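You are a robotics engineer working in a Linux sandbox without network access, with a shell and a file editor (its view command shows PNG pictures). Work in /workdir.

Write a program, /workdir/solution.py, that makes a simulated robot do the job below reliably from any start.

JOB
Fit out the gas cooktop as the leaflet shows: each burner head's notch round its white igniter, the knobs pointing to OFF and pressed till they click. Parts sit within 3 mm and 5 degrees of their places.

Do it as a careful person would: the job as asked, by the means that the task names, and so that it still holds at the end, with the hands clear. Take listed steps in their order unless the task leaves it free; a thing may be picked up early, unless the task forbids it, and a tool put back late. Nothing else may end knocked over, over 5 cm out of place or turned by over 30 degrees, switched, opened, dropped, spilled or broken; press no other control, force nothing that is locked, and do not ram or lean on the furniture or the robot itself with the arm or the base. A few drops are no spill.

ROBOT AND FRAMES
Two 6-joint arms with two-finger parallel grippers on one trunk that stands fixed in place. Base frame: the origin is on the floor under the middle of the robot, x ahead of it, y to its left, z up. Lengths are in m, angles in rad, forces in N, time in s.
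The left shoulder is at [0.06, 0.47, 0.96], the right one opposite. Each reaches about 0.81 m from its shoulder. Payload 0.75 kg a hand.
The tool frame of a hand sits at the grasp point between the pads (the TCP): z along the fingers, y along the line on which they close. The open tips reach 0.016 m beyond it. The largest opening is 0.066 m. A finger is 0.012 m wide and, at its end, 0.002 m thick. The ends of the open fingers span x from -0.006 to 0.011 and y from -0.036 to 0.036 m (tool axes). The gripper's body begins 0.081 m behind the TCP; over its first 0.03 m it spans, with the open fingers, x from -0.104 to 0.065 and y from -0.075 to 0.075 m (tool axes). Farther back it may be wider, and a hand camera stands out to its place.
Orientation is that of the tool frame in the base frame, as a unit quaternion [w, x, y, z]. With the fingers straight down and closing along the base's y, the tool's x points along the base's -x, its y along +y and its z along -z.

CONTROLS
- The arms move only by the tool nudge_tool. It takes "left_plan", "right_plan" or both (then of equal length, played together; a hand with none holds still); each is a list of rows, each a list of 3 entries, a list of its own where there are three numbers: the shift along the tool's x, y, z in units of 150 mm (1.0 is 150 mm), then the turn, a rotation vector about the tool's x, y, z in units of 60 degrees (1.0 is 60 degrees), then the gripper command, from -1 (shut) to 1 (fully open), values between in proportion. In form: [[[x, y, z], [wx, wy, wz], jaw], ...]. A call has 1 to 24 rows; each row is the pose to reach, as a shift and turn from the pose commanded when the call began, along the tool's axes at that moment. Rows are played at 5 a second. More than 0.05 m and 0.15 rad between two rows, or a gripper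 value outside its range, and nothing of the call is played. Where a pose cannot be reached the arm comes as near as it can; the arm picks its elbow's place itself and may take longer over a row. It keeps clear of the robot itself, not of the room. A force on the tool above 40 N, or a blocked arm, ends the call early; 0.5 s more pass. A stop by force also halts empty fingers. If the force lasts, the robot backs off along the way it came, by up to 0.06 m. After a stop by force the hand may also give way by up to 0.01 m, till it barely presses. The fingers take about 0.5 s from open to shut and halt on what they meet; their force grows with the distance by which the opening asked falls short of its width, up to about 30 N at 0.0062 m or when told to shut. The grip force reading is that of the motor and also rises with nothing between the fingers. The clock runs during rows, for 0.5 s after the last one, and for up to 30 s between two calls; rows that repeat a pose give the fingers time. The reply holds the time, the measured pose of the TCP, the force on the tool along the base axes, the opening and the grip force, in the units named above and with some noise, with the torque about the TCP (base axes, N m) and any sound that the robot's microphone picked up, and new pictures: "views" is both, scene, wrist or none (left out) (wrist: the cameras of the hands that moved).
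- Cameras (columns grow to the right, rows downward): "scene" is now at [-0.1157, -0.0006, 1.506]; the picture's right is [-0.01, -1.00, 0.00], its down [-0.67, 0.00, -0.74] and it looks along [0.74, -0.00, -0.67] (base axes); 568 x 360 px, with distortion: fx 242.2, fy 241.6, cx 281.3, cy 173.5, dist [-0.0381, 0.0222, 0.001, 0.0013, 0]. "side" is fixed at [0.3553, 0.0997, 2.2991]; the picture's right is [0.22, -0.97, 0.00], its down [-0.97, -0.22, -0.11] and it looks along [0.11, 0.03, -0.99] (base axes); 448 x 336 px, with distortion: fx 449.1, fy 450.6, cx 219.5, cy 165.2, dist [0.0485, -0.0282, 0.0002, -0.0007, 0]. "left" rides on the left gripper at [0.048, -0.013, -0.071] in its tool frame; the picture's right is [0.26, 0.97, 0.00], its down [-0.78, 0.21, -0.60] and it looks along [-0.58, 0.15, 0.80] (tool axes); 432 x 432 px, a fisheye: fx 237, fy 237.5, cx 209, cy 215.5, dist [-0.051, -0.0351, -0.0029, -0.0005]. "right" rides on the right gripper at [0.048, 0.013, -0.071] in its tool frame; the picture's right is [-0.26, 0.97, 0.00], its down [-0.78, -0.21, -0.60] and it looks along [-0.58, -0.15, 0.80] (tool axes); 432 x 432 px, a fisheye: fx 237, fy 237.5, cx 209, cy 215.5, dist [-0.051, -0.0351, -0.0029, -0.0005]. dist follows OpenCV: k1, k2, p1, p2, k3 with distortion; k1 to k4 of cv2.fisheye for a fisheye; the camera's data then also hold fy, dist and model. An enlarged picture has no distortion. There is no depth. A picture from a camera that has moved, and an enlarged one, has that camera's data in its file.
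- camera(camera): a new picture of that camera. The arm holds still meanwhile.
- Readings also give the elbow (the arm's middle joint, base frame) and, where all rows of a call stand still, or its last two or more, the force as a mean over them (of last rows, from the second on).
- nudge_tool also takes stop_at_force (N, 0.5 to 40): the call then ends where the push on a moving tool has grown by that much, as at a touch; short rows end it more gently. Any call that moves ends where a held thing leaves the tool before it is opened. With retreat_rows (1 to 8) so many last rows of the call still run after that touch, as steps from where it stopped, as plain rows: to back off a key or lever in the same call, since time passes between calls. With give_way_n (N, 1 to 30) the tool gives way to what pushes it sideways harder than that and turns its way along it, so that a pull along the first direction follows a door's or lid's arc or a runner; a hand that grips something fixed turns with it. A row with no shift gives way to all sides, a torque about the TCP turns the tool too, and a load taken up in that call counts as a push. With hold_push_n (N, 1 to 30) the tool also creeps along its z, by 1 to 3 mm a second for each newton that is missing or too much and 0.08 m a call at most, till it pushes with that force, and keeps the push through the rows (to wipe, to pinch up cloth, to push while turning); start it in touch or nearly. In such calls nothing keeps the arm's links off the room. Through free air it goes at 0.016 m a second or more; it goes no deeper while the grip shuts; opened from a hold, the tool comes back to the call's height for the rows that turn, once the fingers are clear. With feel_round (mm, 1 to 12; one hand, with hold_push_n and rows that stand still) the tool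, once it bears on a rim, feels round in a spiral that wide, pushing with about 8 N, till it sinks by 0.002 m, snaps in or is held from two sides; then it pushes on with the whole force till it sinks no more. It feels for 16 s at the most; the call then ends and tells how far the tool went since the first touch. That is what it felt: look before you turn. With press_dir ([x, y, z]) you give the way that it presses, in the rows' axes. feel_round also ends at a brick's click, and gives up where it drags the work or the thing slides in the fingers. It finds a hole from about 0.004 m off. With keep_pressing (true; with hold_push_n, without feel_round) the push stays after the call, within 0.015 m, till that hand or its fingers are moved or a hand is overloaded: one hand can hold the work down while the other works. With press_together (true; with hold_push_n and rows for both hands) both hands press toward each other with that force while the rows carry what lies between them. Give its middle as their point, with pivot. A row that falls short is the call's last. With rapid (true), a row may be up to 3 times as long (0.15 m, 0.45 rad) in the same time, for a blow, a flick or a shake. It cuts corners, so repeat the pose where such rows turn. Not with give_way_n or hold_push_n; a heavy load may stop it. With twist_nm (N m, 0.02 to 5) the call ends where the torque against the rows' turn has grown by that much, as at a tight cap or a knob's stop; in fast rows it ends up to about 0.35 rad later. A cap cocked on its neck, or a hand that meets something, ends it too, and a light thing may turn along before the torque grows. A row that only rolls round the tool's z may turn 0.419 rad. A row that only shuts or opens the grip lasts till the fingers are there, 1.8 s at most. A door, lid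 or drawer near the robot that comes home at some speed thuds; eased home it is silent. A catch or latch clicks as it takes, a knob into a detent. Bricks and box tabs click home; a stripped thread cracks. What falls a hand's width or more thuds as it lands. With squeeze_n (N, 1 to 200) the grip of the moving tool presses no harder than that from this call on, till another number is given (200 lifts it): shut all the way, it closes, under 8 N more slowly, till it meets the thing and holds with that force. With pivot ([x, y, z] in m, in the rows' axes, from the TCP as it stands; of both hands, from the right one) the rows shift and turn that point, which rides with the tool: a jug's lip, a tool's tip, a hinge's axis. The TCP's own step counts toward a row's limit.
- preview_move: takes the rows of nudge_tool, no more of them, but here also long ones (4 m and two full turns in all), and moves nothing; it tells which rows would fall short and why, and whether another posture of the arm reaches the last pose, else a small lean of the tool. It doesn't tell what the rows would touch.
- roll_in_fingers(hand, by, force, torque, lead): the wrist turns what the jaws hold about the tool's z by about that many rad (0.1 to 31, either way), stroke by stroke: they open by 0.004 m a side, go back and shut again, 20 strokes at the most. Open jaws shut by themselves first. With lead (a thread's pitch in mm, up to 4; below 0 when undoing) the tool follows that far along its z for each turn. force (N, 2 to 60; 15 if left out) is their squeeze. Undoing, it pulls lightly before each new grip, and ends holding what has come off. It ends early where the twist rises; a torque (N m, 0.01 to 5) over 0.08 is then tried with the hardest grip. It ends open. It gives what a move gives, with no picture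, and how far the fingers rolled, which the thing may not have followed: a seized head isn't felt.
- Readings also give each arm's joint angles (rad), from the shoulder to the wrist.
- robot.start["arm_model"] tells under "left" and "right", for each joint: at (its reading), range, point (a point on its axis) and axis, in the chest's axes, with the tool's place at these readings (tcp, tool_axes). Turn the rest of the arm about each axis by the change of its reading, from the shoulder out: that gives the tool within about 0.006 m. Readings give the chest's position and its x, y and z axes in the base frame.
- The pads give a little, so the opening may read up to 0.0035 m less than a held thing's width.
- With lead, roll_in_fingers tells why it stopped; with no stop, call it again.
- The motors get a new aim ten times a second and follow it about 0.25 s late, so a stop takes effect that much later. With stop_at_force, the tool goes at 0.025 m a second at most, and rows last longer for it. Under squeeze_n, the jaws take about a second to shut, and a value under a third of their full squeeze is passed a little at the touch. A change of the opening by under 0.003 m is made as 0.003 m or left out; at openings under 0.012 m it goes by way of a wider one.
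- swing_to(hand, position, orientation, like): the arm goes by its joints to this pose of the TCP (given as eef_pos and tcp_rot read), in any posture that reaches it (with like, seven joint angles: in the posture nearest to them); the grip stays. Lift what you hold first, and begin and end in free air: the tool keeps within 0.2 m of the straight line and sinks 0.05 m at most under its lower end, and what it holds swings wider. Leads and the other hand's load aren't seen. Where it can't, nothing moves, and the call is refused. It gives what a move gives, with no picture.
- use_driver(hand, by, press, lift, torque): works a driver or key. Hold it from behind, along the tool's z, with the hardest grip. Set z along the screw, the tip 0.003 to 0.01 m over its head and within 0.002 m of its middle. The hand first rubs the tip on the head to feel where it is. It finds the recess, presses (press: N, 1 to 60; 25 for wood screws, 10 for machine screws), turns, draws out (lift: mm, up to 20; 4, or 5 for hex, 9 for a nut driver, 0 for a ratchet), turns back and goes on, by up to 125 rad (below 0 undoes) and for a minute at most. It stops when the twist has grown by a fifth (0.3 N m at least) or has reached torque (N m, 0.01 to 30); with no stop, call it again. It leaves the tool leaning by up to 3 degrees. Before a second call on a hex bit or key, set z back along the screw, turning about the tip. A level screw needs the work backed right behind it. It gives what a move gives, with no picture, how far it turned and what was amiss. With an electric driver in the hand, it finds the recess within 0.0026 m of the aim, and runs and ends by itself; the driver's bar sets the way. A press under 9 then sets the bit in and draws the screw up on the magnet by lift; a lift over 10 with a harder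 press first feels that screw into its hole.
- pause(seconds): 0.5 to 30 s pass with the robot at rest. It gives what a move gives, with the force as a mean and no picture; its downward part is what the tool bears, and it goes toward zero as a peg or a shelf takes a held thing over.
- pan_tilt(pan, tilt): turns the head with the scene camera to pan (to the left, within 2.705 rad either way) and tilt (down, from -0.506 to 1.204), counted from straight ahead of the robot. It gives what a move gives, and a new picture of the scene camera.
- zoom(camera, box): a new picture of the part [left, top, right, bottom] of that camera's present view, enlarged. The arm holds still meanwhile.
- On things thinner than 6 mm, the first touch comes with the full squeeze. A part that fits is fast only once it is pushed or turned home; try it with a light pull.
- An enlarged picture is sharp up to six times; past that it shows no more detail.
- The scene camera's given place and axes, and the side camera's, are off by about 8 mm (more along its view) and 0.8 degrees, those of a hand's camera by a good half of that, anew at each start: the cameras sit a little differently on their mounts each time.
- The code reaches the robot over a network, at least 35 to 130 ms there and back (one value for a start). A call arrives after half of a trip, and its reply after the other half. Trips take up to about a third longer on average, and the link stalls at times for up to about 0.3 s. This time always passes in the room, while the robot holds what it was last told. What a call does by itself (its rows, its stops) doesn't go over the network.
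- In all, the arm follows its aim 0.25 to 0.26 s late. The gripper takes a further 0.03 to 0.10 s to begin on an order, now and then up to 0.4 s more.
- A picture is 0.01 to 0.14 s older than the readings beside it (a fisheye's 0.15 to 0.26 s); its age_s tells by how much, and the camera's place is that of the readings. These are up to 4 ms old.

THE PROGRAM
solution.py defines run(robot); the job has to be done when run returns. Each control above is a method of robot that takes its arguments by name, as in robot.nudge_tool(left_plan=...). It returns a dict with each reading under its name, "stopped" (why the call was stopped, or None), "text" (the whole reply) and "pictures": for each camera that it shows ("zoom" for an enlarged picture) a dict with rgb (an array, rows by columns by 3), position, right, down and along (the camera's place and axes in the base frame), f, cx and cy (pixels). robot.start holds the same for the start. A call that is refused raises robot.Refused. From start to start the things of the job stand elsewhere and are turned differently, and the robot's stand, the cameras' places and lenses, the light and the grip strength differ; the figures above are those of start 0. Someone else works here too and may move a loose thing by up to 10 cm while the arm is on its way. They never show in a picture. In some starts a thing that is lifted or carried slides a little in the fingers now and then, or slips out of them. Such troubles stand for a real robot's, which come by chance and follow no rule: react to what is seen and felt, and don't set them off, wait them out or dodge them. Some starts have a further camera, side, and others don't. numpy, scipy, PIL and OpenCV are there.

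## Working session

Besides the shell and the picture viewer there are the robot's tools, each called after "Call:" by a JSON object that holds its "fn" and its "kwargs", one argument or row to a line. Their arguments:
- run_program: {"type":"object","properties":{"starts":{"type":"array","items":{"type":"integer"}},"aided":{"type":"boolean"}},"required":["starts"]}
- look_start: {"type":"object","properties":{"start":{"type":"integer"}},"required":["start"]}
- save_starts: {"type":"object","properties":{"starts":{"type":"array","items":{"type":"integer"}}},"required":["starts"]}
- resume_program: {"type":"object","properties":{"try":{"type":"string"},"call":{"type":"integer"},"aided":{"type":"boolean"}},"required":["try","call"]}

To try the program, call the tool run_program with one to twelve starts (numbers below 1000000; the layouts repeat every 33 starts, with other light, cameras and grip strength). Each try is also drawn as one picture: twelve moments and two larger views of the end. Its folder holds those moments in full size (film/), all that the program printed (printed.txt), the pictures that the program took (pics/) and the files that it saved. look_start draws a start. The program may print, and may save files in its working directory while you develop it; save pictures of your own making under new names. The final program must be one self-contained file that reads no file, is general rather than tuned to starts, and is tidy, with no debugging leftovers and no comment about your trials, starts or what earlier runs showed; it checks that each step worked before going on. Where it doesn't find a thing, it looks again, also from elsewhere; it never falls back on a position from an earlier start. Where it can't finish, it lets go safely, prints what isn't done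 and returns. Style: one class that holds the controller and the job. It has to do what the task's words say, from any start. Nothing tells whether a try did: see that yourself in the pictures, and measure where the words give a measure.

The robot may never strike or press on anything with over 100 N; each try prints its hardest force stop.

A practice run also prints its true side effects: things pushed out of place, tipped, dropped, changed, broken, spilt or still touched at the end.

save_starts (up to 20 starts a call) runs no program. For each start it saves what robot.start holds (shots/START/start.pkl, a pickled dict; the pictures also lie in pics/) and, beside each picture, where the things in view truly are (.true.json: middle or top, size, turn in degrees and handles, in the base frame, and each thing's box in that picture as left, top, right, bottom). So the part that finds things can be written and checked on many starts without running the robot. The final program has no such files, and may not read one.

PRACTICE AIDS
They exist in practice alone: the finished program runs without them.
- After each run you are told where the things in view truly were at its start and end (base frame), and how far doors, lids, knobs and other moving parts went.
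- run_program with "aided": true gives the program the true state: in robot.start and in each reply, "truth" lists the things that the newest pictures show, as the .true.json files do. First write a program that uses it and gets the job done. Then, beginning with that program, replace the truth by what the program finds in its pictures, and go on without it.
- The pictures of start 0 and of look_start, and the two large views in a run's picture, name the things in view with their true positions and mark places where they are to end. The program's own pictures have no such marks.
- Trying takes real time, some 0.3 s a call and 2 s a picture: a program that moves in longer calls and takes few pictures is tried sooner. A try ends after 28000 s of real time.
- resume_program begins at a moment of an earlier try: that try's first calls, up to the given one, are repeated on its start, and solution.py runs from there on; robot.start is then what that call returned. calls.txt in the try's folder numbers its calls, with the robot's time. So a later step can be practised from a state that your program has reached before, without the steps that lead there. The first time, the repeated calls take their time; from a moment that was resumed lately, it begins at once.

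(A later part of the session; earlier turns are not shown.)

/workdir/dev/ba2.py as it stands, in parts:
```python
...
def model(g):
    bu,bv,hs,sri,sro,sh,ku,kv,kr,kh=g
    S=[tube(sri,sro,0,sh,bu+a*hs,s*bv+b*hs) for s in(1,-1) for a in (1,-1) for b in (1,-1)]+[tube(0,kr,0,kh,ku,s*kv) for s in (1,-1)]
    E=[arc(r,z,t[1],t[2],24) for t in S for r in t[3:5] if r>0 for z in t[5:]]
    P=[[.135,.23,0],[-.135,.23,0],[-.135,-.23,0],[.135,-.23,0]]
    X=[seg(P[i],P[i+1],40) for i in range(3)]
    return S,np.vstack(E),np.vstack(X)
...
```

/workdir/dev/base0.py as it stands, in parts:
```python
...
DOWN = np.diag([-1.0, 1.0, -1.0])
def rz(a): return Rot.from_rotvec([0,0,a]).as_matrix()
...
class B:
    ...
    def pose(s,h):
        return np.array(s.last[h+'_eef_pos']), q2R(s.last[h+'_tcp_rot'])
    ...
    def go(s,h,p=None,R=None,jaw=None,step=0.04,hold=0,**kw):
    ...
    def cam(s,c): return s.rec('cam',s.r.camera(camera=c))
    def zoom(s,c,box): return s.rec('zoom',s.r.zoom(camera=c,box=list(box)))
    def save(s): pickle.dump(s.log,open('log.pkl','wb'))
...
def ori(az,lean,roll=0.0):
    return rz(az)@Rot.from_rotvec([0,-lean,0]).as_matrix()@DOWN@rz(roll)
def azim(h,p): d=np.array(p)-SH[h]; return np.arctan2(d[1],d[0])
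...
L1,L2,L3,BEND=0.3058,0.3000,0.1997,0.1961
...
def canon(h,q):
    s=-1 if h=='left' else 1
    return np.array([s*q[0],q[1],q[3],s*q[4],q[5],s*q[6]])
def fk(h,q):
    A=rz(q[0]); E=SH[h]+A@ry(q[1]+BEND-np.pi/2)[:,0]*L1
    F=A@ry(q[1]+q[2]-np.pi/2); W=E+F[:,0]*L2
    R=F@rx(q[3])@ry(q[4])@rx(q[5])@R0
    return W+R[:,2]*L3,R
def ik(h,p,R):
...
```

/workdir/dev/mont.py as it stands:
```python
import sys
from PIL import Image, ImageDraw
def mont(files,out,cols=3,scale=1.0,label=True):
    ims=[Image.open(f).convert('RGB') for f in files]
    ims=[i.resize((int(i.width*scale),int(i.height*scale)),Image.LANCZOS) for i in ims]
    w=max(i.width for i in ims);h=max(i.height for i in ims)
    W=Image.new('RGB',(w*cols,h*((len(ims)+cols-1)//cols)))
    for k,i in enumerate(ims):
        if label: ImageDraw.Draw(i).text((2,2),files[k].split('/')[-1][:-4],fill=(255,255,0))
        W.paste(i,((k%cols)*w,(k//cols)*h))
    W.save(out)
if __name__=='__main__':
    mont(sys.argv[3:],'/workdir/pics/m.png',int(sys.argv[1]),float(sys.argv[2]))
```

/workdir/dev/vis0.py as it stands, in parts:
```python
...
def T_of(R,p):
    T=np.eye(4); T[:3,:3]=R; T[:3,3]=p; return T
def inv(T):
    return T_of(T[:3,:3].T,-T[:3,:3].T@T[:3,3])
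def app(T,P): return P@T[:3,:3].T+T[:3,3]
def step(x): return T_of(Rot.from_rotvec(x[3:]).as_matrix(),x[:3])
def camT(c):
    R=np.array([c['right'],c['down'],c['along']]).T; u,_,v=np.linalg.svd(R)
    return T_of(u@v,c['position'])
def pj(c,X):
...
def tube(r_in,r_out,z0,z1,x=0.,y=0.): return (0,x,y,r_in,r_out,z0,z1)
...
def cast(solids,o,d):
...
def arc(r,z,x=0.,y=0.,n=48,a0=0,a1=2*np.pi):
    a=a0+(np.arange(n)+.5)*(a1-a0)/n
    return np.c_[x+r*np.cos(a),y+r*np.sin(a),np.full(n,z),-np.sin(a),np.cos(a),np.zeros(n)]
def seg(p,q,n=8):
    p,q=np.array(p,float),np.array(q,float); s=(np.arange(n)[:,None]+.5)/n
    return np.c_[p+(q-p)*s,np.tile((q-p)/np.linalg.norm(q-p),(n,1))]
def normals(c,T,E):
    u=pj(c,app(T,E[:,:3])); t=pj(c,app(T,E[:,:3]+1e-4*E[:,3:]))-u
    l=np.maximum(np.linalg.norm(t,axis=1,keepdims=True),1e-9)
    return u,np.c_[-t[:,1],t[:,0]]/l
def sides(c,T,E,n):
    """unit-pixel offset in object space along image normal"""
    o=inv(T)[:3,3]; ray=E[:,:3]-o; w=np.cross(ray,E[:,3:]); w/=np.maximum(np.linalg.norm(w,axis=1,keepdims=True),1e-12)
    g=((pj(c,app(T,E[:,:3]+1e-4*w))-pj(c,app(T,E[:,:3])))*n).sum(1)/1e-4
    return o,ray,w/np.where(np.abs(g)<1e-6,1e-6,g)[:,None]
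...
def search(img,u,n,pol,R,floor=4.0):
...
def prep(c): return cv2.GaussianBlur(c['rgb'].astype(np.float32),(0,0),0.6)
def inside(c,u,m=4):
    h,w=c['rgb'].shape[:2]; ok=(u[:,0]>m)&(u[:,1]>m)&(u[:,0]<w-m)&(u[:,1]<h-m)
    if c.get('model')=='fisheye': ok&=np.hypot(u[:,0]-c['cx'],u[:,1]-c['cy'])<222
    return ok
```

```bash
cd /workdir; cat >> dev/base0.py <<'EOF'
def play(b,h,poses,**kw):
    p0,Ra=b.cmd[h]
    rows=[[list(Ra.T@(p-p0)/0.15),list(Rot.from_matrix(Ra.T@R).as_rotvec()/(np.pi/3)),b.jaw[h]] for p,R in poses]
    r=b.r.nudge_tool(**{h+'_plan':rows},**kw); b.cmd[h]=poses[-1]; b.last=r
    if 'reach' in r['text'] or r['stopped']: print('!!',r['stopped'],[x for x in r['text'].split('\n') if 'reach' in x])
    return r
def jac(h,q):
    p,R=fk(h,q); J=np.zeros((6,6))
    for j in range(6):
        d=np.zeros(6); d[j]=1e-5; p2,R2=fk(h,q+d); J[:,j]=np.r_[p2-p,Rot.from_matrix(R2@R.T).as_rotvec()]/1e-5
    return J
EOF
cat dev/base0.py > solution.py; cat >> solution.py <<'EOF'
def run(robot):
    b=B(robot); h='left'; rng=np.random.default_rng(0)
    np.set_printoptions(precision=1)
    b.go('right',[0.30,-0.35,1.0],DOWN)
    for p,lean in (([0.56,0.22,0.86],0.2),([0.40,0.30,0.84],0.0),([0.61,0.05,0.86],0.6)):
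        p=np.array(p); R=ori(azim(h,p),lean); b.go(h,p,R); q0=ik(h,p,R); J=jac(h,q0)
        qm=lambda: canon(h,b.last['left_joint angles'])
        for name in ('cart','joint','jointslow','dither','dither2'):
            E=[];Q=[]
            for k in range(7):
                pt=p+rng.normal(0,0.0015,3); qt=ik(h,pt,R)
                if name=='cart':
                    t=rz(azim(h,p))[:,1]
                    P=[(pt+(t*0.008+[0,0,0.02])*s,R) for s in (1,1,.66,.33,0)]
                elif name=='joint':
                    P=[fk(h,qt+np.radians([1,-2.2,-2,1.5,1.8,1.5])*s) for s in (1,1,.5,0)]
                elif name=='jointslow':
                    P=[fk(h,qt+np.radians([1,-2.2,-2,1.5,1.8,1.5])*s) for s in (1,1,.7,.45,.25,.1,0)]
                elif name=='dither':
                    P=[fk(h,qt+np.radians([.45,1.2,-1.2,.7,.7,.7])*s) for s in (1.5,-1.4,1.25,-1.1,.95,-.8,.65,-.5,.35,0)]
                elif name=='dither2':
                    P=[fk(h,qt+np.radians([.45,1.2,1.2,.7,-.7,.7])*s) for s in (1.5,-1.4,1.3,-1.2,1.1,-1,.9,-.8,.7,-.6,.5,-.4,.3,0)]
                play(b,h,P); E.append(rz(azim(h,p)).T@(b.pose(h)[0]-pt)*1e3); Q.append(np.degrees(qm()-qt))
            print(name,'mean',np.mean(E[1:],0),'sd',np.std(E[1:],0),'q',np.mean(Q[1:],0),'sd*10',10*np.std(Q[1:],0))
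        for j in (0,3,4):
          for prof in ((1,0),(1,1,.5,0),(1,1,.6,.3,.1,0)):
            qc=qm()+np.radians([0,-.45,-.0,0,0,0])*0; qc=ik(h,*b.cmd[h]); E=[]
            for k in range(6):
                q=qc.copy(); q[j]+=rng.normal(0,0.005); d=np.zeros(6); d[j]=np.radians(1.5 if j else 1.0)
                play(b,h,[fk(h,q+d*s) for s in prof]); e=b.pose(h)[0]-fk(h,q)[0]
                E.append(e@J[:3,j]/np.linalg.norm(J[:3,j])*1e3)
            print('single',j,prof,np.array(E))
EOF
```

```text
(no output)
```

Call:
{"fn": "run_program", "kwargs": {
  "starts": [0],
  "aided": true
}}

```text
start 0: the program crashed; ended at 57 s after 31 calls; force stops 0; side effects: none; picture: runs/007_start0/film.png
truly, at the start (base frame, m): gas cooktop middle [0.57, 0.16, 0.777], turned -90.0 degrees; drip ring middle [0.449, 0.623, 0.747], turned -31.0 degrees; large burner head middle [0.376, -0.051, 0.752], turned 12.0 degrees; large burner cap middle [0.372, 0.239, 0.747], turned -180.0 degrees; burner grate middle [0.647, 0.569, 0.765], turned -84.0 degrees; knob bezel middle [0.368, 0.464, 0.744], turned -73.0 degrees; drip ring middle [0.436, -0.292, 0.747], turned 1.0 degrees; small burner head middle [0.372, 0.353, 0.752], turned 156.0 degrees; small burner cap middle [0.372, 0.059, 0.747], turned -93.0 degrees; burner grate middle [0.66, -0.257, 0.765], turned 43.0 degrees; knob bezel middle [0.462, -0.168, 0.744], turned -98.0 degrees; control knob middle [0.46, 0.458, 0.752], turned -98.0 degrees; control knob middle [0.366, 0.156, 0.752], turned 108.0 degrees
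truly, at the end (base frame, m): gas cooktop middle [0.57, 0.16, 0.777], turned -90.0 degrees; drip ring middle [0.449, 0.623, 0.747], turned -31.0 degrees; large burner head middle [0.376, -0.051, 0.752], turned 12.0 degrees; large burner cap middle [0.372, 0.239, 0.747], turned -180.0 degrees; burner grate middle [0.647, 0.569, 0.765], turned -84.0 degrees; knob bezel middle [0.368, 0.464, 0.744], turned -73.0 degrees; drip ring middle [0.436, -0.292, 0.747], turned 1.0 degrees; small burner head middle [0.372, 0.353, 0.752], turned 156.0 degrees; small burner cap middle [0.372, 0.059, 0.747], turned -93.0 degrees; burner grate middle [0.66, -0.257, 0.765], turned 43.0 degrees; knob bezel middle [0.462, -0.168, 0.744], turned -98.0 degrees; control knob middle [0.46, 0.458, 0.752], turned -98.0 degrees; control knob middle [0.366, 0.156, 0.752], turned 108.0 degrees; leaflet middle [0.839, 0.211, 0.873], turned -87.0 degrees
right t 2.2 cmd [ 0.3 -0.3  1. ] err mm [-0.5  2.  -0.8] deg [ 0.5  0.3 -0.3] F [5.4, 3.4, 1.3] op 0.066 
left t 3.9 cmd [0.6 0.2 0.9] err mm [-4.9  1.   1. ] deg [0.  0.8 0.3] F [-12.7, 6.8, 0.1] op 0.066 
cart mean [2.1 1.8 5.1] sd [0.5 0.6 1.6] q [ 0.3 -0.2 -0.6 -0.5  0.5  0.6] sd*10 [0.7 1.4 1.9 0.5 1.  0.6]
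joint mean [3.  1.7 5.5] sd [0.4 0.4 0.7] q [ 0.2 -0.1 -0.8 -0.1  0.3  0.4] sd*10 [0.7 1.2 1.4 0.9 2.5 1.8]
jointslow mean [2.  2.5 5.3] sd [0.6 0.5 0.7] q [ 0.3 -0.3 -0.5 -0.1  0.3  0.4] sd*10 [0.8 1.3 1.9 1.  2.4 1.4]
dither mean [-0.9 -0.2 -6.4] sd [1.2 0.8 0.4] q [ 0.   0.8 -0.2 -0.2  0.2  0.1] sd*10 [0.8 1.3 2.1 1.2 1.7 1.2]
Traceback (most recent call last):
  File "solution.py", line 114, in run
    play(b,h,P); E.append(rz(azim(h,p)).T@(b.pose(h)[0]-pt)*1e3); Q.append(np.degrees(qm()-qt))
    ~~~~^^^^^^^
  File "solution.py", line 84, in play
    r=b.r.nudge_tool(**{h+'_plan':rows},**kw); b.cmd[h]=poses[-1]; b.last=r
Refused: row 2 steps farther than a row can; nothing moved
```

```bash
cd /workdir; cat $(ls -d runs/* | tail -1)/printed.txt | cut -c1-170
```

```text
right t 2.2 cmd [ 0.3 -0.3  1. ] err mm [-0.5  2.  -0.8] deg [ 0.5  0.3 -0.3] F [5.4, 3.4, 1.3] op 0.066 
left t 3.9 cmd [0.6 0.2 0.9] err mm [-4.9  1.   1. ] deg [0.  0.8 0.3] F [-12.7, 6.8, 0.1] op 0.066 
cart mean [2.1 1.8 5.1] sd [0.5 0.6 1.6] q [ 0.3 -0.2 -0.6 -0.5  0.5  0.6] sd*10 [0.7 1.4 1.9 0.5 1.  0.6]
joint mean [3.  1.7 5.5] sd [0.4 0.4 0.7] q [ 0.2 -0.1 -0.8 -0.1  0.3  0.4] sd*10 [0.7 1.2 1.4 0.9 2.5 1.8]
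jointslow mean [2.  2.5 5.3] sd [0.6 0.5 0.7] q [ 0.3 -0.3 -0.5 -0.1  0.3  0.4] sd*10 [0.8 1.3 1.9 1.  2.4 1.4]
dither mean [-0.9 -0.2 -6.4] sd [1.2 0.8 0.4] q [ 0.   0.8 -0.2 -0.2  0.2  0.1] sd*10 [0.8 1.3 2.1 1.2 1.7 1.2]
Traceback (most recent call last):
  File "solution.py", line 114, in run
    play(b,h,P); E.append(rz(azim(h,p)).T@(b.pose(h)[0]-pt)*1e3); Q.append(np.degrees(qm()-qt))
    ~~~~^^^^^^^
  File "solution.py", line 84, in play
    r=b.r.nudge_tool(**{h+'_plan':rows},**kw); b.cmd[h]=poses[-1]; b.last=r
Refused: row 2 steps farther than a row can; nothing moved
```

```bash
cd /workdir; sed -i "s/for name in ('cart','joint','jointslow','dither','dither2'):/for name in ('cart','joint'):/" solution.py
```

```text
(no output)
```

Call:
{"fn": "run_program", "kwargs": {
  "starts": [0],
  "aided": true
}}

```text
start 0: the program ran to its end; ended at 294 s after 208 calls; force stops 0; side effects: none; picture: runs/008_start0/film.png
truly, at the start (base frame, m): gas cooktop middle [0.57, 0.16, 0.777], turned -90.0 degrees; drip ring middle [0.449, 0.623, 0.747], turned -31.0 degrees; large burner head middle [0.376, -0.051, 0.752], turned 12.0 degrees; large burner cap middle [0.372, 0.239, 0.747], turned -180.0 degrees; burner grate middle [0.647, 0.569, 0.765], turned -84.0 degrees; knob bezel middle [0.368, 0.464, 0.744], turned -73.0 degrees; drip ring middle [0.436, -0.292, 0.747], turned 1.0 degrees; small burner head middle [0.372, 0.353, 0.752], turned 156.0 degrees; small burner cap middle [0.372, 0.059, 0.747], turned -93.0 degrees; burner grate middle [0.66, -0.257, 0.765], turned 43.0 degrees; knob bezel middle [0.462, -0.168, 0.744], turned -98.0 degrees; control knob middle [0.46, 0.458, 0.752], turned -98.0 degrees; control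 knob middle [0.366, 0.156, 0.752], turned 108.0 degrees
truly, at the end (base frame, m): gas cooktop middle [0.57, 0.16, 0.777], turned -90.0 degrees; drip ring middle [0.449, 0.623, 0.747], turned -31.0 degrees; large burner head middle [0.376, -0.051, 0.752], turned 12.0 degrees; large burner cap middle [0.372, 0.239, 0.747], turned -180.0 degrees; burner grate middle [0.647, 0.569, 0.765], turned -84.0 degrees; knob bezel middle [0.368, 0.464, 0.744], turned -73.0 degrees; drip ring middle [0.436, -0.292, 0.747], turned 1.0 degrees; small burner head middle [0.372, 0.353, 0.752], turned 156.0 degrees; small burner cap middle [0.372, 0.059, 0.747], turned -93.0 degrees; burner grate middle [0.66, -0.257, 0.765], turned 43.0 degrees; knob bezel middle [0.462, -0.168, 0.744], turned -98.0 degrees; control knob middle [0.46, 0.458, 0.752], turned -98.0 degrees; control knob middle [0.366, 0.156, 0.752], turned 108.0 degrees; leaflet middle [0.839, 0.211, 0.873], turned -87.0 degrees
right t 2.2 cmd [ 0.3 -0.3  1. ] err mm [-0.5  2.  -0.8] deg [ 0.5  0.3 -0.3] F [5.4, 3.4, 1.3] op 0.066 
left t 3.9 cmd [0.6 0.2 0.9] err mm [-4.9  1.   1. ] deg [0.  0.8 0.3] F [-12.7, 6.8, 0.1] op 0.066 
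cart mean [2.1 1.8 5.1] sd [0.5 0.6 1.6] q [ 0.3 -0.2 -0.6 -0.5  0.5  0.6] sd*10 [0.7 1.4 1.9 0.5 1.  0.6]
joint mean [3.  1.7 5.5] sd [0.4 0.4 0.7] q [ 0.2 -0.1 -0.8 -0.1  0.3  0.4] sd*10 [0.7 1.2 1.4 0.9 2.5 1.8]
single 0 (1, 0) [1.8 2.7 1.7 2.  2.9 2.1]
single 0 (1, 1, 0.5, 0) [1.1 1.5 1.2 2.  1.9 1.8]
single 0 (1, 1, 0.6, 0.3, 0.1, 0) [2.1 2.2 2.1 2.3 1.8 2.4]
single 3 (1, 0) [3.  2.5 1.4 1.9 1.2 1.6]
single 3 (1, 1, 0.5, 0) [0.8 1.  2.2 1.8 0.9 1.1]
single 3 (1, 1, 0.6, 0.3, 0.1, 0) [0.1 1.4 1.  1.4 1.  0.7]
single 4 (1, 0) [2.1 0.1 1.4 1.9 1.8 2.3]
single 4 (1, 1, 0.5, 0) [ 1.7  1.1  0.7  0.9 -0.1  1.5]
single 4 (1, 1, 0.6, 0.3, 0.1, 0) [ 0.4  0.9  1.3  0.6 -1.  -0.2]
left t 100.3 cmd [0.4 0.3 0.8] err mm [ 3.3  0.5 -3.7] deg [-0.1  0.2  0.8] F [8.4, -3.6, -2.3] op 0.066 
cart mean [3.7 1.7 4.5] sd [0.2 0.6 0.5] q [ 0.4 -0.4 -0.4 -0.3  0.1  0.5] sd*10 [1.  0.4 0.2 0.  1.2 1. ]
joint mean [4.6 1.4 5.3] sd [0.5 0.5 0.6] q [ 0.2 -0.4 -0.6 -0.1  0.1  0.4] sd*10 [1.  1.  1.3 0.7 1.5 1.9]
single 0 (1, 0) [0.  1.1 1.2 1.  1.  1.8]
single 0 (1, 1, 0.5, 0) [1.9 1.9 1.3 1.4 0.7 1.1]
single 0 (1, 1, 0.6, 0.3, 0.1, 0) [1.8 1.5 1.7 1.6 1.9 1.6]
single 3 (1, 0) [ 0.6  1.   0.2 -0.5  0.6  0.2]
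single 3 (1, 1, 0.5, 0) [ 0.3 -0.7 -0.7 -0.3 -0.3 -1. ]
single 3 (1, 1, 0.6, 0.3, 0.1, 0) [ 0.1 -0.5  0.3 -0.3 -0.2  0.4]
single 4 (1, 0) [-1.5 -0.4  0.2 -1.  -0.2 -0.1]
single 4 (1, 1, 0.5, 0) [ 0.1 -2.1  0.  -0.1 -0.2 -0.3]
single 4 (1, 1, 0.6, 0.3, 0.1, 0) [-1.1 -0.5 -1.2 -1.2 -0.7 -0.7]
left t 198.2 cmd [0.6 0.1 0.9] err mm [-0.5  3.  -2.6] deg [0.2 0.6 0.5] F [-17.1, 12.4, 0.1] op 0.066 
cart mean [1.6 4.  2.2] sd [1.  0.5 4.1] q [ 0.4  0.5 -1.4 -0.2  1.   0.5] sd*10 [0.5 3.2 4.  0.5 2.3 0.5]
joint mean [2.7 2.7 4.8] sd [0.5 0.9 1.5] q [ 0.1  0.4 -1.6  0.4  1.   0.2] sd*10 [0.8 1.5 2.4 1.2 2.1 0.7]
single 0 (1, 0) [3.  3.1 3.8 3.2 2.6 3.3]
single 0 (1, 1, 0.5, 0) [1.8 3.1 2.3 2.9 3.9 3.1]
single 0 (1, 1, 0.6, 0.3, 0.1, 0) [2.5 3.3 2.8 4.3 2.8 3. ]
single 3 (1, 0) [3.3 2.7 3.5 3.5 2.6 2.6]
single 3 (1, 1, 0.5, 0) [2.8 2.6 1.9 1.9 2.4 2.1]
single 3 (1, 1, 0.6, 0.3, 0.1, 0) [3.  2.1 1.8 1.6 2.2 0.4]
single 4 (1, 0) [4.2 4.1 4.1 3.  0.5 2.2]
single 4 (1, 1, 0.5, 0) [2.5 2.4 2.8 3.3 4.1 2.5]
single 4 (1, 1, 0.6, 0.3, 0.1, 0) [3.3 3.8 2.7 3.6 5.2 5.1]
```

```bash
cd /workdir
cat > dev/geo.py <<'EOF'
exec(open('/workdir/dev/base0.py').read()); exec(open('/workdir/dev/vis0.py').read())
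from scipy.optimize import least_squares
import PIL.Image as I, sys
L=pickle.load(open('/workdir/runs/004_start0/log.pkl','rb'))
CAL={'left':(np.radians([0.81,-0.13,-0.06,-2.68,0.13,0.29]),np.r_[.0024,.0002,.0024,0,0,0]),'right':(np.radians([-0.64,-0.13,0.14,1.05,0.44,-5.64]),np.r_[.0051,-.0012,.0024,-.008,0,0])}
Z=[]
for n,r,c in L:
    if n=='go': last=r
    if n=='cam': h=list(r['pictures'])[0]
    if n=='zoom':
        z=r['pictures']['zoom']; q=canon(h,last[h+'_joint angles']); p,R=fk(h,q); p2,R2=fk(h,q+CAL[h][0])
        Z.append((z,T_of(R2,p2)@inv(T_of(R,p))@camT(z)@step(CAL[h][1])))
def solve(views,P,yaw,model,g0,fixed,Rs=(12,12,8,6,4,3,3,2,2),shift=None):
    names=list(g0); free=[k for k in names if k not in fixed]; g=dict(g0)
    Ts=[inv(Z[v][1])@T_of(rz(np.radians(yaw)),P) for v in views]; T0=list(Ts)
    def sel(c,T,g):
        S,E=model({k:v*1e-3 for k,v in g.items()}); u,n=normals(c,T,E); o,ray,w=sides(c,T,E,n)
        vis=np.maximum(cast(S,o,ray+.3*w),cast(S,o,ray-.3*w))>0.996
        return E,u,n,vis&inside(c,u)
    for i,v in enumerate(views):
        c=Z[v][0]; img=cv2.GaussianBlur(prep(c),(0,0),1.5); gy,gx=np.gradient(img,axis=(0,1)); best=(-1,)
        for s in (0.96,0.98,1,1.02,1.04):
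            T=Ts[i].copy(); T[:3,3]*=s; E,u,n,ok=sel(c,T,g); u,n=u[ok],n[ok]
            for d in np.stack(np.meshgrid(np.arange(-40,41,2),np.arange(-40,41,2)),-1).reshape(-1,2):
                ui=np.clip(np.round(u+d).astype(int),0,431)
                sc=np.minimum(np.linalg.norm(gx[ui[:,1],ui[:,0]]*n[:,:1]+gy[ui[:,1],ui[:,0]]*n[:,1:],axis=1),6).mean()
                if sc>best[0]: best=(sc,T,d)
        T=best[1]; T[:2,3]+=best[2]/c['f']*T[2,3]; Ts[i]=T
    for R in Rs:
        M=[]
        for v,T in zip(views,Ts):
            c=Z[v][0]; E,u,n,ok=sel(c,T,g); off,w=search(prep(c),u,n,np.zeros(len(u)),R,2.0); M.append((u+n*off[:,None],n,w*ok))
        def f(x):
            gg=dict(g); gg.update({k:g[k]+x[i] for i,k in enumerate(free)}); _,E=model({k:v*1e-3 for k,v in gg.items()}); r=[]
            for j,(v,T,(tg,n,w)) in enumerate(zip(views,Ts,M)):
                Tn=T@step(x[len(free)+6*j:len(free)+6*j+6]*[1e-3,1e-3,1e-3,.01,.01,.01])
                r.append(((pj(Z[v][0],app(Tn,E[:,:3]))-tg)*n).sum(1)*w)
                D=inv(T0[j])@Tn; r.append(np.r_[D[:3,3]/.004,Rot.from_matrix(D[:3,:3]).as_rotvec()/[.004,.004,.02]]*.5)
            return np.r_[np.concatenate(r),[(gg[k]-g0[k])*.2 for k in free]]
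        s=least_squares(f,np.zeros(len(free)+6*len(views)),loss='cauchy',f_scale=R/4,max_nfev=15)
        for i,k in enumerate(free): g[k]+=s.x[i]
        Ts=[T@step(s.x[len(free)+6*j:len(free)+6*j+6]*[1e-3,1e-3,1e-3,.01,.01,.01]) for j,T in enumerate(Ts)]
    print({k:round(float(v),2) for k,v in g.items()},[(app(Z[v][1]@T,np.zeros((1,3)))[0]-P).round(4)*1e3 for v,T in zip(views,Ts)])
    out=[]
    for v,T in zip(views,Ts):
        c=Z[v][0]; E,u,n,ok=sel(c,T,g); im=np.ascontiguousarray(c['rgb']).copy()
        for p in u[ok]: cv2.circle(im,(int(p[0]*16),int(p[1]*16)),10,(255,0,255),-1,cv2.LINE_AA,4)
        out.append(im)
    return out
def head(g):
    S=[tube(g['ri'],g['r'],g['zf'],g['h']),tube(0,g['r'],g['zb'],g['zf']),tube(0,.011,0,g['zb'])]
    a=.2; w=g['nw']/2; x=np.sqrt(g['r']**2-w*w); h=g['h']
    return S,np.vstack([arc(g['r'],h,a0=a,a1=2*np.pi-a),arc(g['ri'],h),arc(g['ri'],g['zf']),arc(g['rk'],g['zf']),arc(g['r'],g['zb'],a0=a,a1=2*np.pi-a),
      seg([g['nr'],w,h],[x,w,h]),seg([g['nr'],-w,h],[x,-w,h]),seg([g['nr'],w,h],[g['nr'],-w,h])])
def cap(g):
    return [tube(0,g['r'],g['zb'],g['h'])],np.vstack([arc(g['r'],g['h']),arc(g['r'],g['zb'])])
def bezel(g): return [tube(g['ri'],g['r'],0,g['h'])],np.vstack([arc(g['r'],g['h']),arc(g['ri'],g['h']),arc(g['r'],0),arc(g['rb'],0)])
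def knob(g):
    h=g['h']; w=g['w']/2; q=[[g['a'],w,h],[g['b'],w,h],[g['b'],-w,h],[g['a'],-w,h]]
    return [tube(0,g['r'],0,h)],np.vstack([arc(g['r'],h),arc(g['r0'],0)]+[seg(q[i],q[(i+1)%4]) for i in range(4)])
def ring(g):
    return [tube(g['rw'],g['r'],0,g['h']),tube(g['ri'],g['rw'],0,g['zf'])],np.vstack([arc(g['r'],g['h']),arc(g['rw'],g['h']),arc(g['ri'],g['zf']),arc(g['ri'],0),arc(g['r'],0),arc(g['rw'],g['zf'])])
def burner(g):
    return [tube(0,g['rf'],0,g['zf']),tube(g['ri'],g['r'],0,g['h'])],np.vstack([arc(g['rf'],g['zf']),arc(g['rf'],0),arc(g['r'],g['zf']),arc(g['r'],g['h']),arc(g['ri'],g['h'])])
if __name__=='__main__':
    o=[]
    o+=solve([0,1],[.372,.353,.74],66,head,dict(r=24,h=24,ri=13.5,zf=17,zb=9,rk=7.3,nw=8,nr=16),['h','r'])
    o+=solve([18,19],[.376,-.051,.74],-78,head,dict(r=29,h=24,ri=13.5,zf=17,zb=9,rk=7.3,nw=8,nr=21),['h','r'])
    o+=solve([2,3],[.372,.239,.74],0,cap,dict(r=30,h=13.5,zb=6),['r','h'])
    o+=solve([4,5],[.366,.156,.74],198,knob,dict(r=17,r0=17,h=24,w=3,a=1.5,b=16),['r','h'])
    o+=solve([6,7],[.368,.464,.74],0,bezel,dict(r=23,h=8,ri=11,rb=11.2),['r','h'])
    o+=solve([8,9],[.449,.623,.74],0,ring,dict(r=64,rw=60,h=14,ri=35,zf=3),['r','h'],Rs=(4,4,3,3,2,2))
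    o+=solve([12,13],[.5987,.2786,.783],0,burner,dict(rf=34,zf=3,r=29,h=15,ri=12),[])
    o+=solve([14],[.5987,.0414,.783],0,burner,dict(rf=34,zf=3,r=24,h=15,ri=12),[])
    o+=[o[-1]*0]
    I.fromarray(np.vstack([np.hstack(o[i:i+4]) for i in (0,4,8,12)])).save('/workdir/pics/m.png')
EOF
python3 dev/geo.py
```

```text
{'r': 24.0, 'h': 24.0, 'ri': 14.14, 'zf': 17.48, 'zb': 10.89, 'rk': 7.68, 'nw': 8.09, 'nr': 16.19} [array([-0.4,  0.2,  0.9]), array([-4. ,  3.1,  2. ])]
{'r': 29.0, 'h': 24.0, 'ri': 14.13, 'zf': 17.3, 'zb': 9.81, 'rk': 7.67, 'nw': 8.1, 'nr': 21.1} [array([-1. , -2.2, -0. ]), array([-1.9, -4.3, -0.5])]
{'r': 30.0, 'h': 13.5, 'zb': 6.55} [array([ 1.6, -0.2, -5.8]), array([ 1. , -1.7, -0.7])]
{'r': 17.0, 'r0': 18.18, 'h': 24.0, 'w': 3.32, 'a': 1.1, 'b': 15.89} [array([ 3.6, -0.7, -5.8]), array([ 1.4, -0.9, -3.3])]
{'r': 23.0, 'h': 8.0, 'ri': 11.41, 'rb': 11.4} [array([-0.1, -0.7,  1.6]), array([-3. ,  1.8, -1.3])]
{'r': 64.0, 'rw': 63.98, 'h': 14.0, 'ri': 34.65, 'zf': 2.96} [array([ 0.8, -1.1,  1. ]), array([-2.2, -0.7,  1.7])]
{'rf': 34.84, 'zf': 0.01, 'r': 29.94, 'h': 12.03, 'ri': 11.77} [array([ 0.9, -1.8,  1.7]), array([ 3.2, -1.6,  3.2])]
{'rf': 34.21, 'zf': 0.12, 'r': 24.41, 'h': 12.72, 'ri': 11.56} [array([ 1.4, -0.5,  0.7])]
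```

View /workdir/pics/m.png

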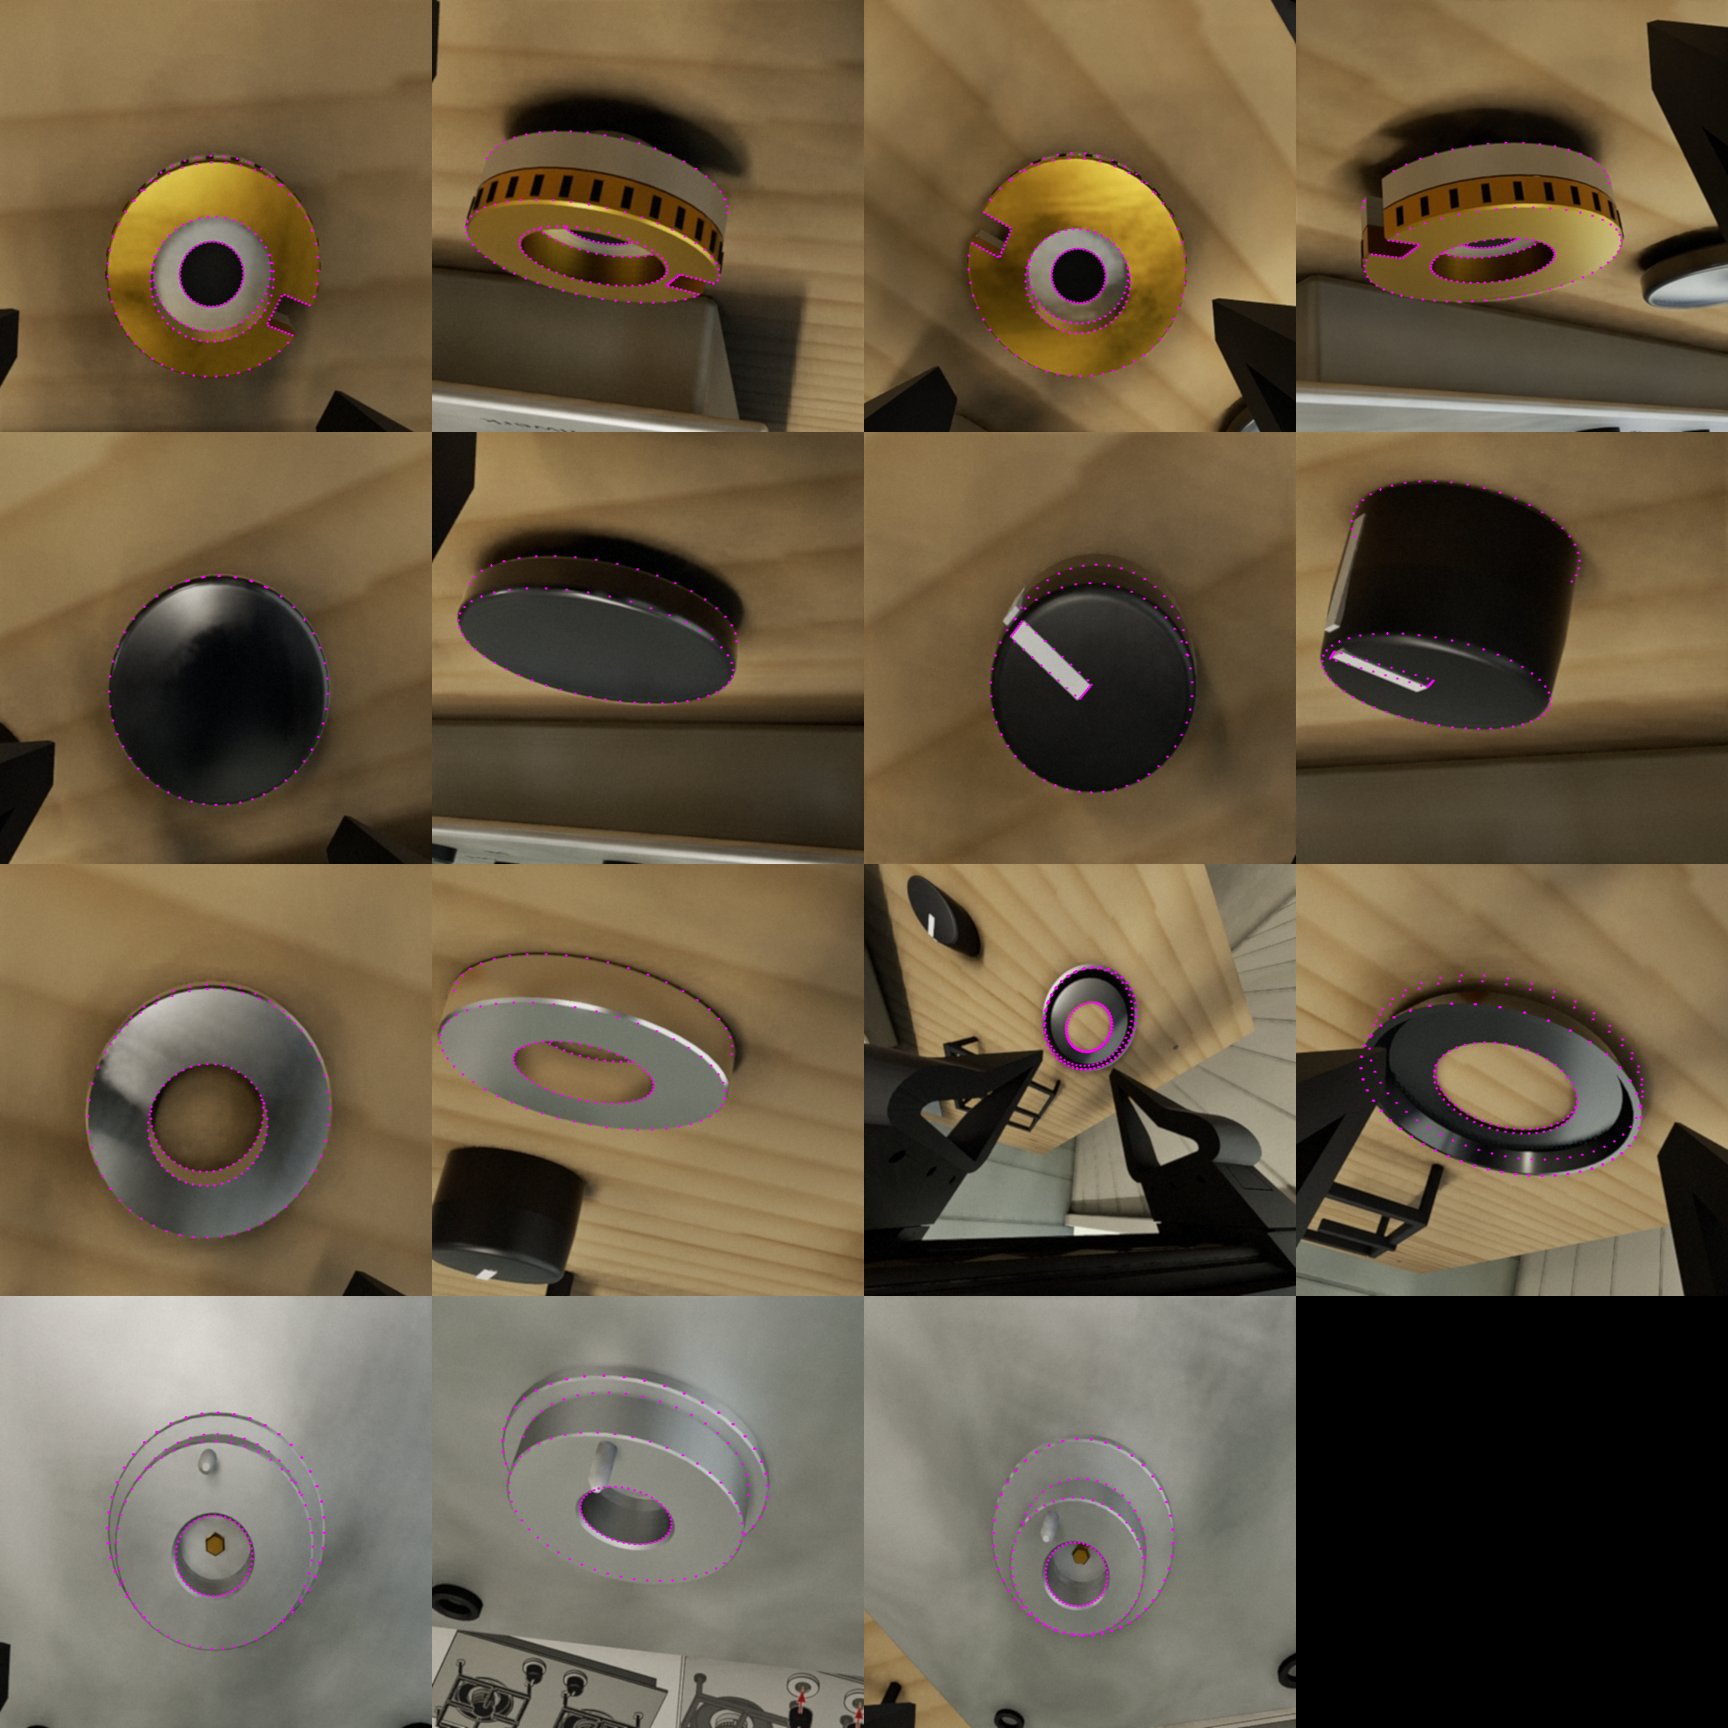

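```bash
cd /workdir; cat dev/base0.py > solution.py; cat >> solution.py <<'EOF'
def run(robot):
    b=B(robot)
    b.go('right',[0.30,-0.30,1.0],DOWN)
    def view(h,P,box,back,up,lean=0.0,roll=0.0):
        P=np.array(P); az=azim(h,P); d=np.array([np.cos(az),np.sin(az),0])
        p=P-d*back+[0,0,up]
        q=b.cmd[h][0].copy(); q[2]=max(q[2],0.87); b.go(h,q)
        b.go(h,[p[0],p[1],0.87],ori(az,lean,roll))
        b.go(h,p,ori(az,lean,roll)); b.cam(h); b.zoom(h,box)
    view('left',[0.449,0.623,0.747],[110,60,310,260],0.01,0.065)
    view('left',[0.449,0.623,0.747],[110,70,310,270],0.09,0.025,0.2)
    view('left',[0.647,0.569,0.765],[100,50,320,270],0.0,0.12)
    view('left',[0.647,0.569,0.765],[100,70,320,290],0.14,0.045,0.35)
    view('left',[0.647,0.569,0.765],[100,70,320,290],0.15,0.005,0.5,0.3)
    view('left',[0.599,0.279,0.80],[130,100,290,260],0.05,0.02,0.3)
    view('left',[0.599,0.041,0.80],[130,100,290,260],0.05,0.015,0.6)
    view('left',[0.47,0.205,0.80],[140,100,280,240],0.035,0.025,0.2)
    b.save()
EOF
```

```text
(no output)
```

Call:
{"fn": "run_program", "kwargs": {
  "starts": [0],
  "aided": true
}}

```text
start 0: the program ran to its end; ended at 33 s after 41 calls; force stops 0; side effects: none; picture: runs/009_start0/film.png
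truly, at the start (base frame, m): gas cooktop middle [0.57, 0.16, 0.777], turned -90.0 degrees; drip ring middle [0.449, 0.623, 0.747], turned -31.0 degrees; large burner head middle [0.376, -0.051, 0.752], turned 12.0 degrees; large burner cap middle [0.372, 0.239, 0.747], turned -180.0 degrees; burner grate middle [0.647, 0.569, 0.765], turned -84.0 degrees; knob bezel middle [0.368, 0.464, 0.744], turned -73.0 degrees; drip ring middle [0.436, -0.292, 0.747], turned 1.0 degrees; small burner head middle [0.372, 0.353, 0.752], turned 156.0 degrees; small burner cap middle [0.372, 0.059, 0.747], turned -93.0 degrees; burner grate middle [0.66, -0.257, 0.765], turned 43.0 degrees; knob bezel middle [0.462, -0.168, 0.744], turned -98.0 degrees; control knob middle [0.46, 0.458, 0.752], turned -98.0 degrees; control knob middle [0.366, 0.156, 0.752], turned 108.0 degrees
truly, at the end (base frame, m): gas cooktop middle [0.57, 0.16, 0.777], turned -90.0 degrees; drip ring middle [0.448, 0.623, 0.747], turned -32.0 degrees; large burner head middle [0.376, -0.051, 0.752], turned 12.0 degrees; large burner cap middle [0.372, 0.239, 0.747], turned -180.0 degrees; burner grate middle [0.647, 0.569, 0.765], turned -84.0 degrees; knob bezel middle [0.368, 0.464, 0.744], turned -73.0 degrees; drip ring middle [0.436, -0.292, 0.747], turned 1.0 degrees; small burner head middle [0.372, 0.353, 0.752], turned 156.0 degrees; small burner cap middle [0.372, 0.059, 0.747], turned -93.0 degrees; burner grate middle [0.66, -0.257, 0.765], turned 43.0 degrees; knob bezel middle [0.462, -0.168, 0.744], turned -98.0 degrees; control knob middle [0.46, 0.458, 0.752], turned -98.0 degrees; control knob middle [0.366, 0.156, 0.752], turned 108.0 degrees; leaflet middle [0.839, 0.211, 0.873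], turned -87.0 degrees
p 0.066 
left t 8.5 cmd [0.3652 0.5901 0.87  ] err mm [ 0.4545 -2.958  -2.9   ] deg [-1.37  0.57  0.19] F [6.6, 3.0, -1.7] op 0.066 
left t 9.7 cmd [0.3652 0.5901 0.772 ] err mm [ 3.9545 -2.558   4.4   ] deg [-0.95 -0.65  0.67] F [1.5, 0.2, 3.2] op 0.066 
left t 11.0 cmd [0.3652 0.5901 0.87  ] err mm [-2.9455 -6.458  -8.1   ] deg [-1.59  0.77 -0.3 ] F [-1.3, -1.6, -5.6] op 0.066 
left t 13.3 cmd [0.647 0.569 0.87 ] err mm [-2.8 -2.5 -5.1] deg [-0.84  0.39  0.75] F [-15.4, -1.8, 0.5] op 0.066 
left t 14.1 cmd [0.647 0.569 0.885] err mm [ -2.2  -2.3 -10.6] deg [-0.84  0.39  0.64] F [-10.6, -1.2, 0.1] op 0.066 
left t 14.9 cmd [0.647 0.569 0.885] err mm [ -2.2  -2.3 -10.5] deg [-0.84  0.39  0.64] F [-9.4, -1.2, 0.6] op 0.066 
left t 16.7 cmd [0.5089 0.5457 0.87  ] err mm [ -0.9496  -2.8172 -14.9   ] deg [-1.02  0.89  0.4 ] F [8.7, 2.3, -3.5] op 0.066 
left t 17.6 cmd [0.5089 0.5457 0.81  ] err mm [ 0.0504 -2.7172 -2.9   ] deg [-0.71 -0.37  0.55] F [1.8, 1.5, 3.1] op 0.066 
left t 18.7 cmd [0.5089 0.5457 0.87  ] err mm [ -7.7496  -4.5172 -17.9   ] deg [-1.04  1.36  0.29] F [-0.1, 0.4, -5.2] op 0.066 
left t 20.0 cmd [0.4991 0.5441 0.87  ] err mm [ -2.0889  -4.1542 -12.7   ] deg [-1.07  0.63  0.05] F [9.2, 2.0, -3.0] op 0.066 
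left t 21.1 cmd [0.4991 0.5441 0.77  ] err mm [ 2.0111 -2.0542 -2.7   ] deg [-0.61 -0.39  0.34] F [1.8, 0.5, 2.5] op 0.066 
left t 22.4 cmd [0.4991 0.5441 0.87  ] err mm [ -6.0889  -5.4542 -18.7   ] deg [-0.99  1.09 -0.14] F [-0.6, 0.5, -5.5] op 0.066 
left t 24.4 cmd [0.5519 0.2957 0.87  ] err mm [-4.3715  1.0996 -4.4   ] deg [ 0.02  0.25 -0.41] F [-10.1, 3.8, 0.6] op 0.066 
left t 25.4 cmd [0.5519 0.2957 0.82  ] err mm [ 1.4285 -0.8004 -0.8   ] deg [-0.24 -0.4  -0.19] F [2.2, -0.1, 3.8] op 0.066 
left t 26.4 cmd [0.5519 0.2957 0.87  ] err mm [ -5.0715   0.7996 -17.8   ] deg [ 0.37  1.6  -0.39] F [-0.1, 1.5, -5.9] op 0.066 
left t 28.2 cmd [0.5599 0.0721 0.87  ] err mm [-4.5788  2.2627 -6.2   ] deg [0.32 0.66 0.27] F [-11.2, 8.6, 0.3] op 0.066 
left t 29.2 cmd [0.5599 0.0721 0.815 ] err mm [ 0.7212 -1.1373  0.6   ] deg [-0.05 -0.09  0.25] F [0.7, -2.1, 4.0] op 0.066 
left t 30.3 cmd [0.5599 0.0721 0.87  ] err mm [ -4.8788   2.8627 -23.4   ] deg [1.23 1.61 0.09] F [0.1, -1.0, -6.1] op 0.066 
left t 31.8 cmd [0.4406 0.224  0.87  ] err mm [-0.5054 -4.8989 -8.9   ] deg [-0.12  0.24 -0.19] F [8.2, -6.8, -3.5] op 0.066 
left t 32.8 cmd [0.4406 0.224  0.825 ] err mm [ 0.0946 -4.3989  0.2   ] deg [-0.46 -0.5  -0.21] F [0.6, -1.2, 3.3] op 0.066
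```

```bash
cd /workdir; cd $(ls -d runs/* | tail -1)/pics; pwd; python3 /workdir/dev/mont.py 4 1 $(ls *zoom.png); python3 -c "
import pickle
L=pickle.load(open('/workdir/runs/005_start0/log.pkl','rb'))
print(set(str(t) for n,r,c in L for t in r.get('truth',[]) if t['name']=='leaflet'))"
```

```text
/workdir/runs/009_start0/pics
{"{'name': 'leaflet', 'centre': [0.839, 0.211, 0.873], 'size': [0.42, 0.193, 0.265], 'yaw': -87.0, 'tilt': 0, 'foot_top_z': [0.74, 1.005]}"}
```

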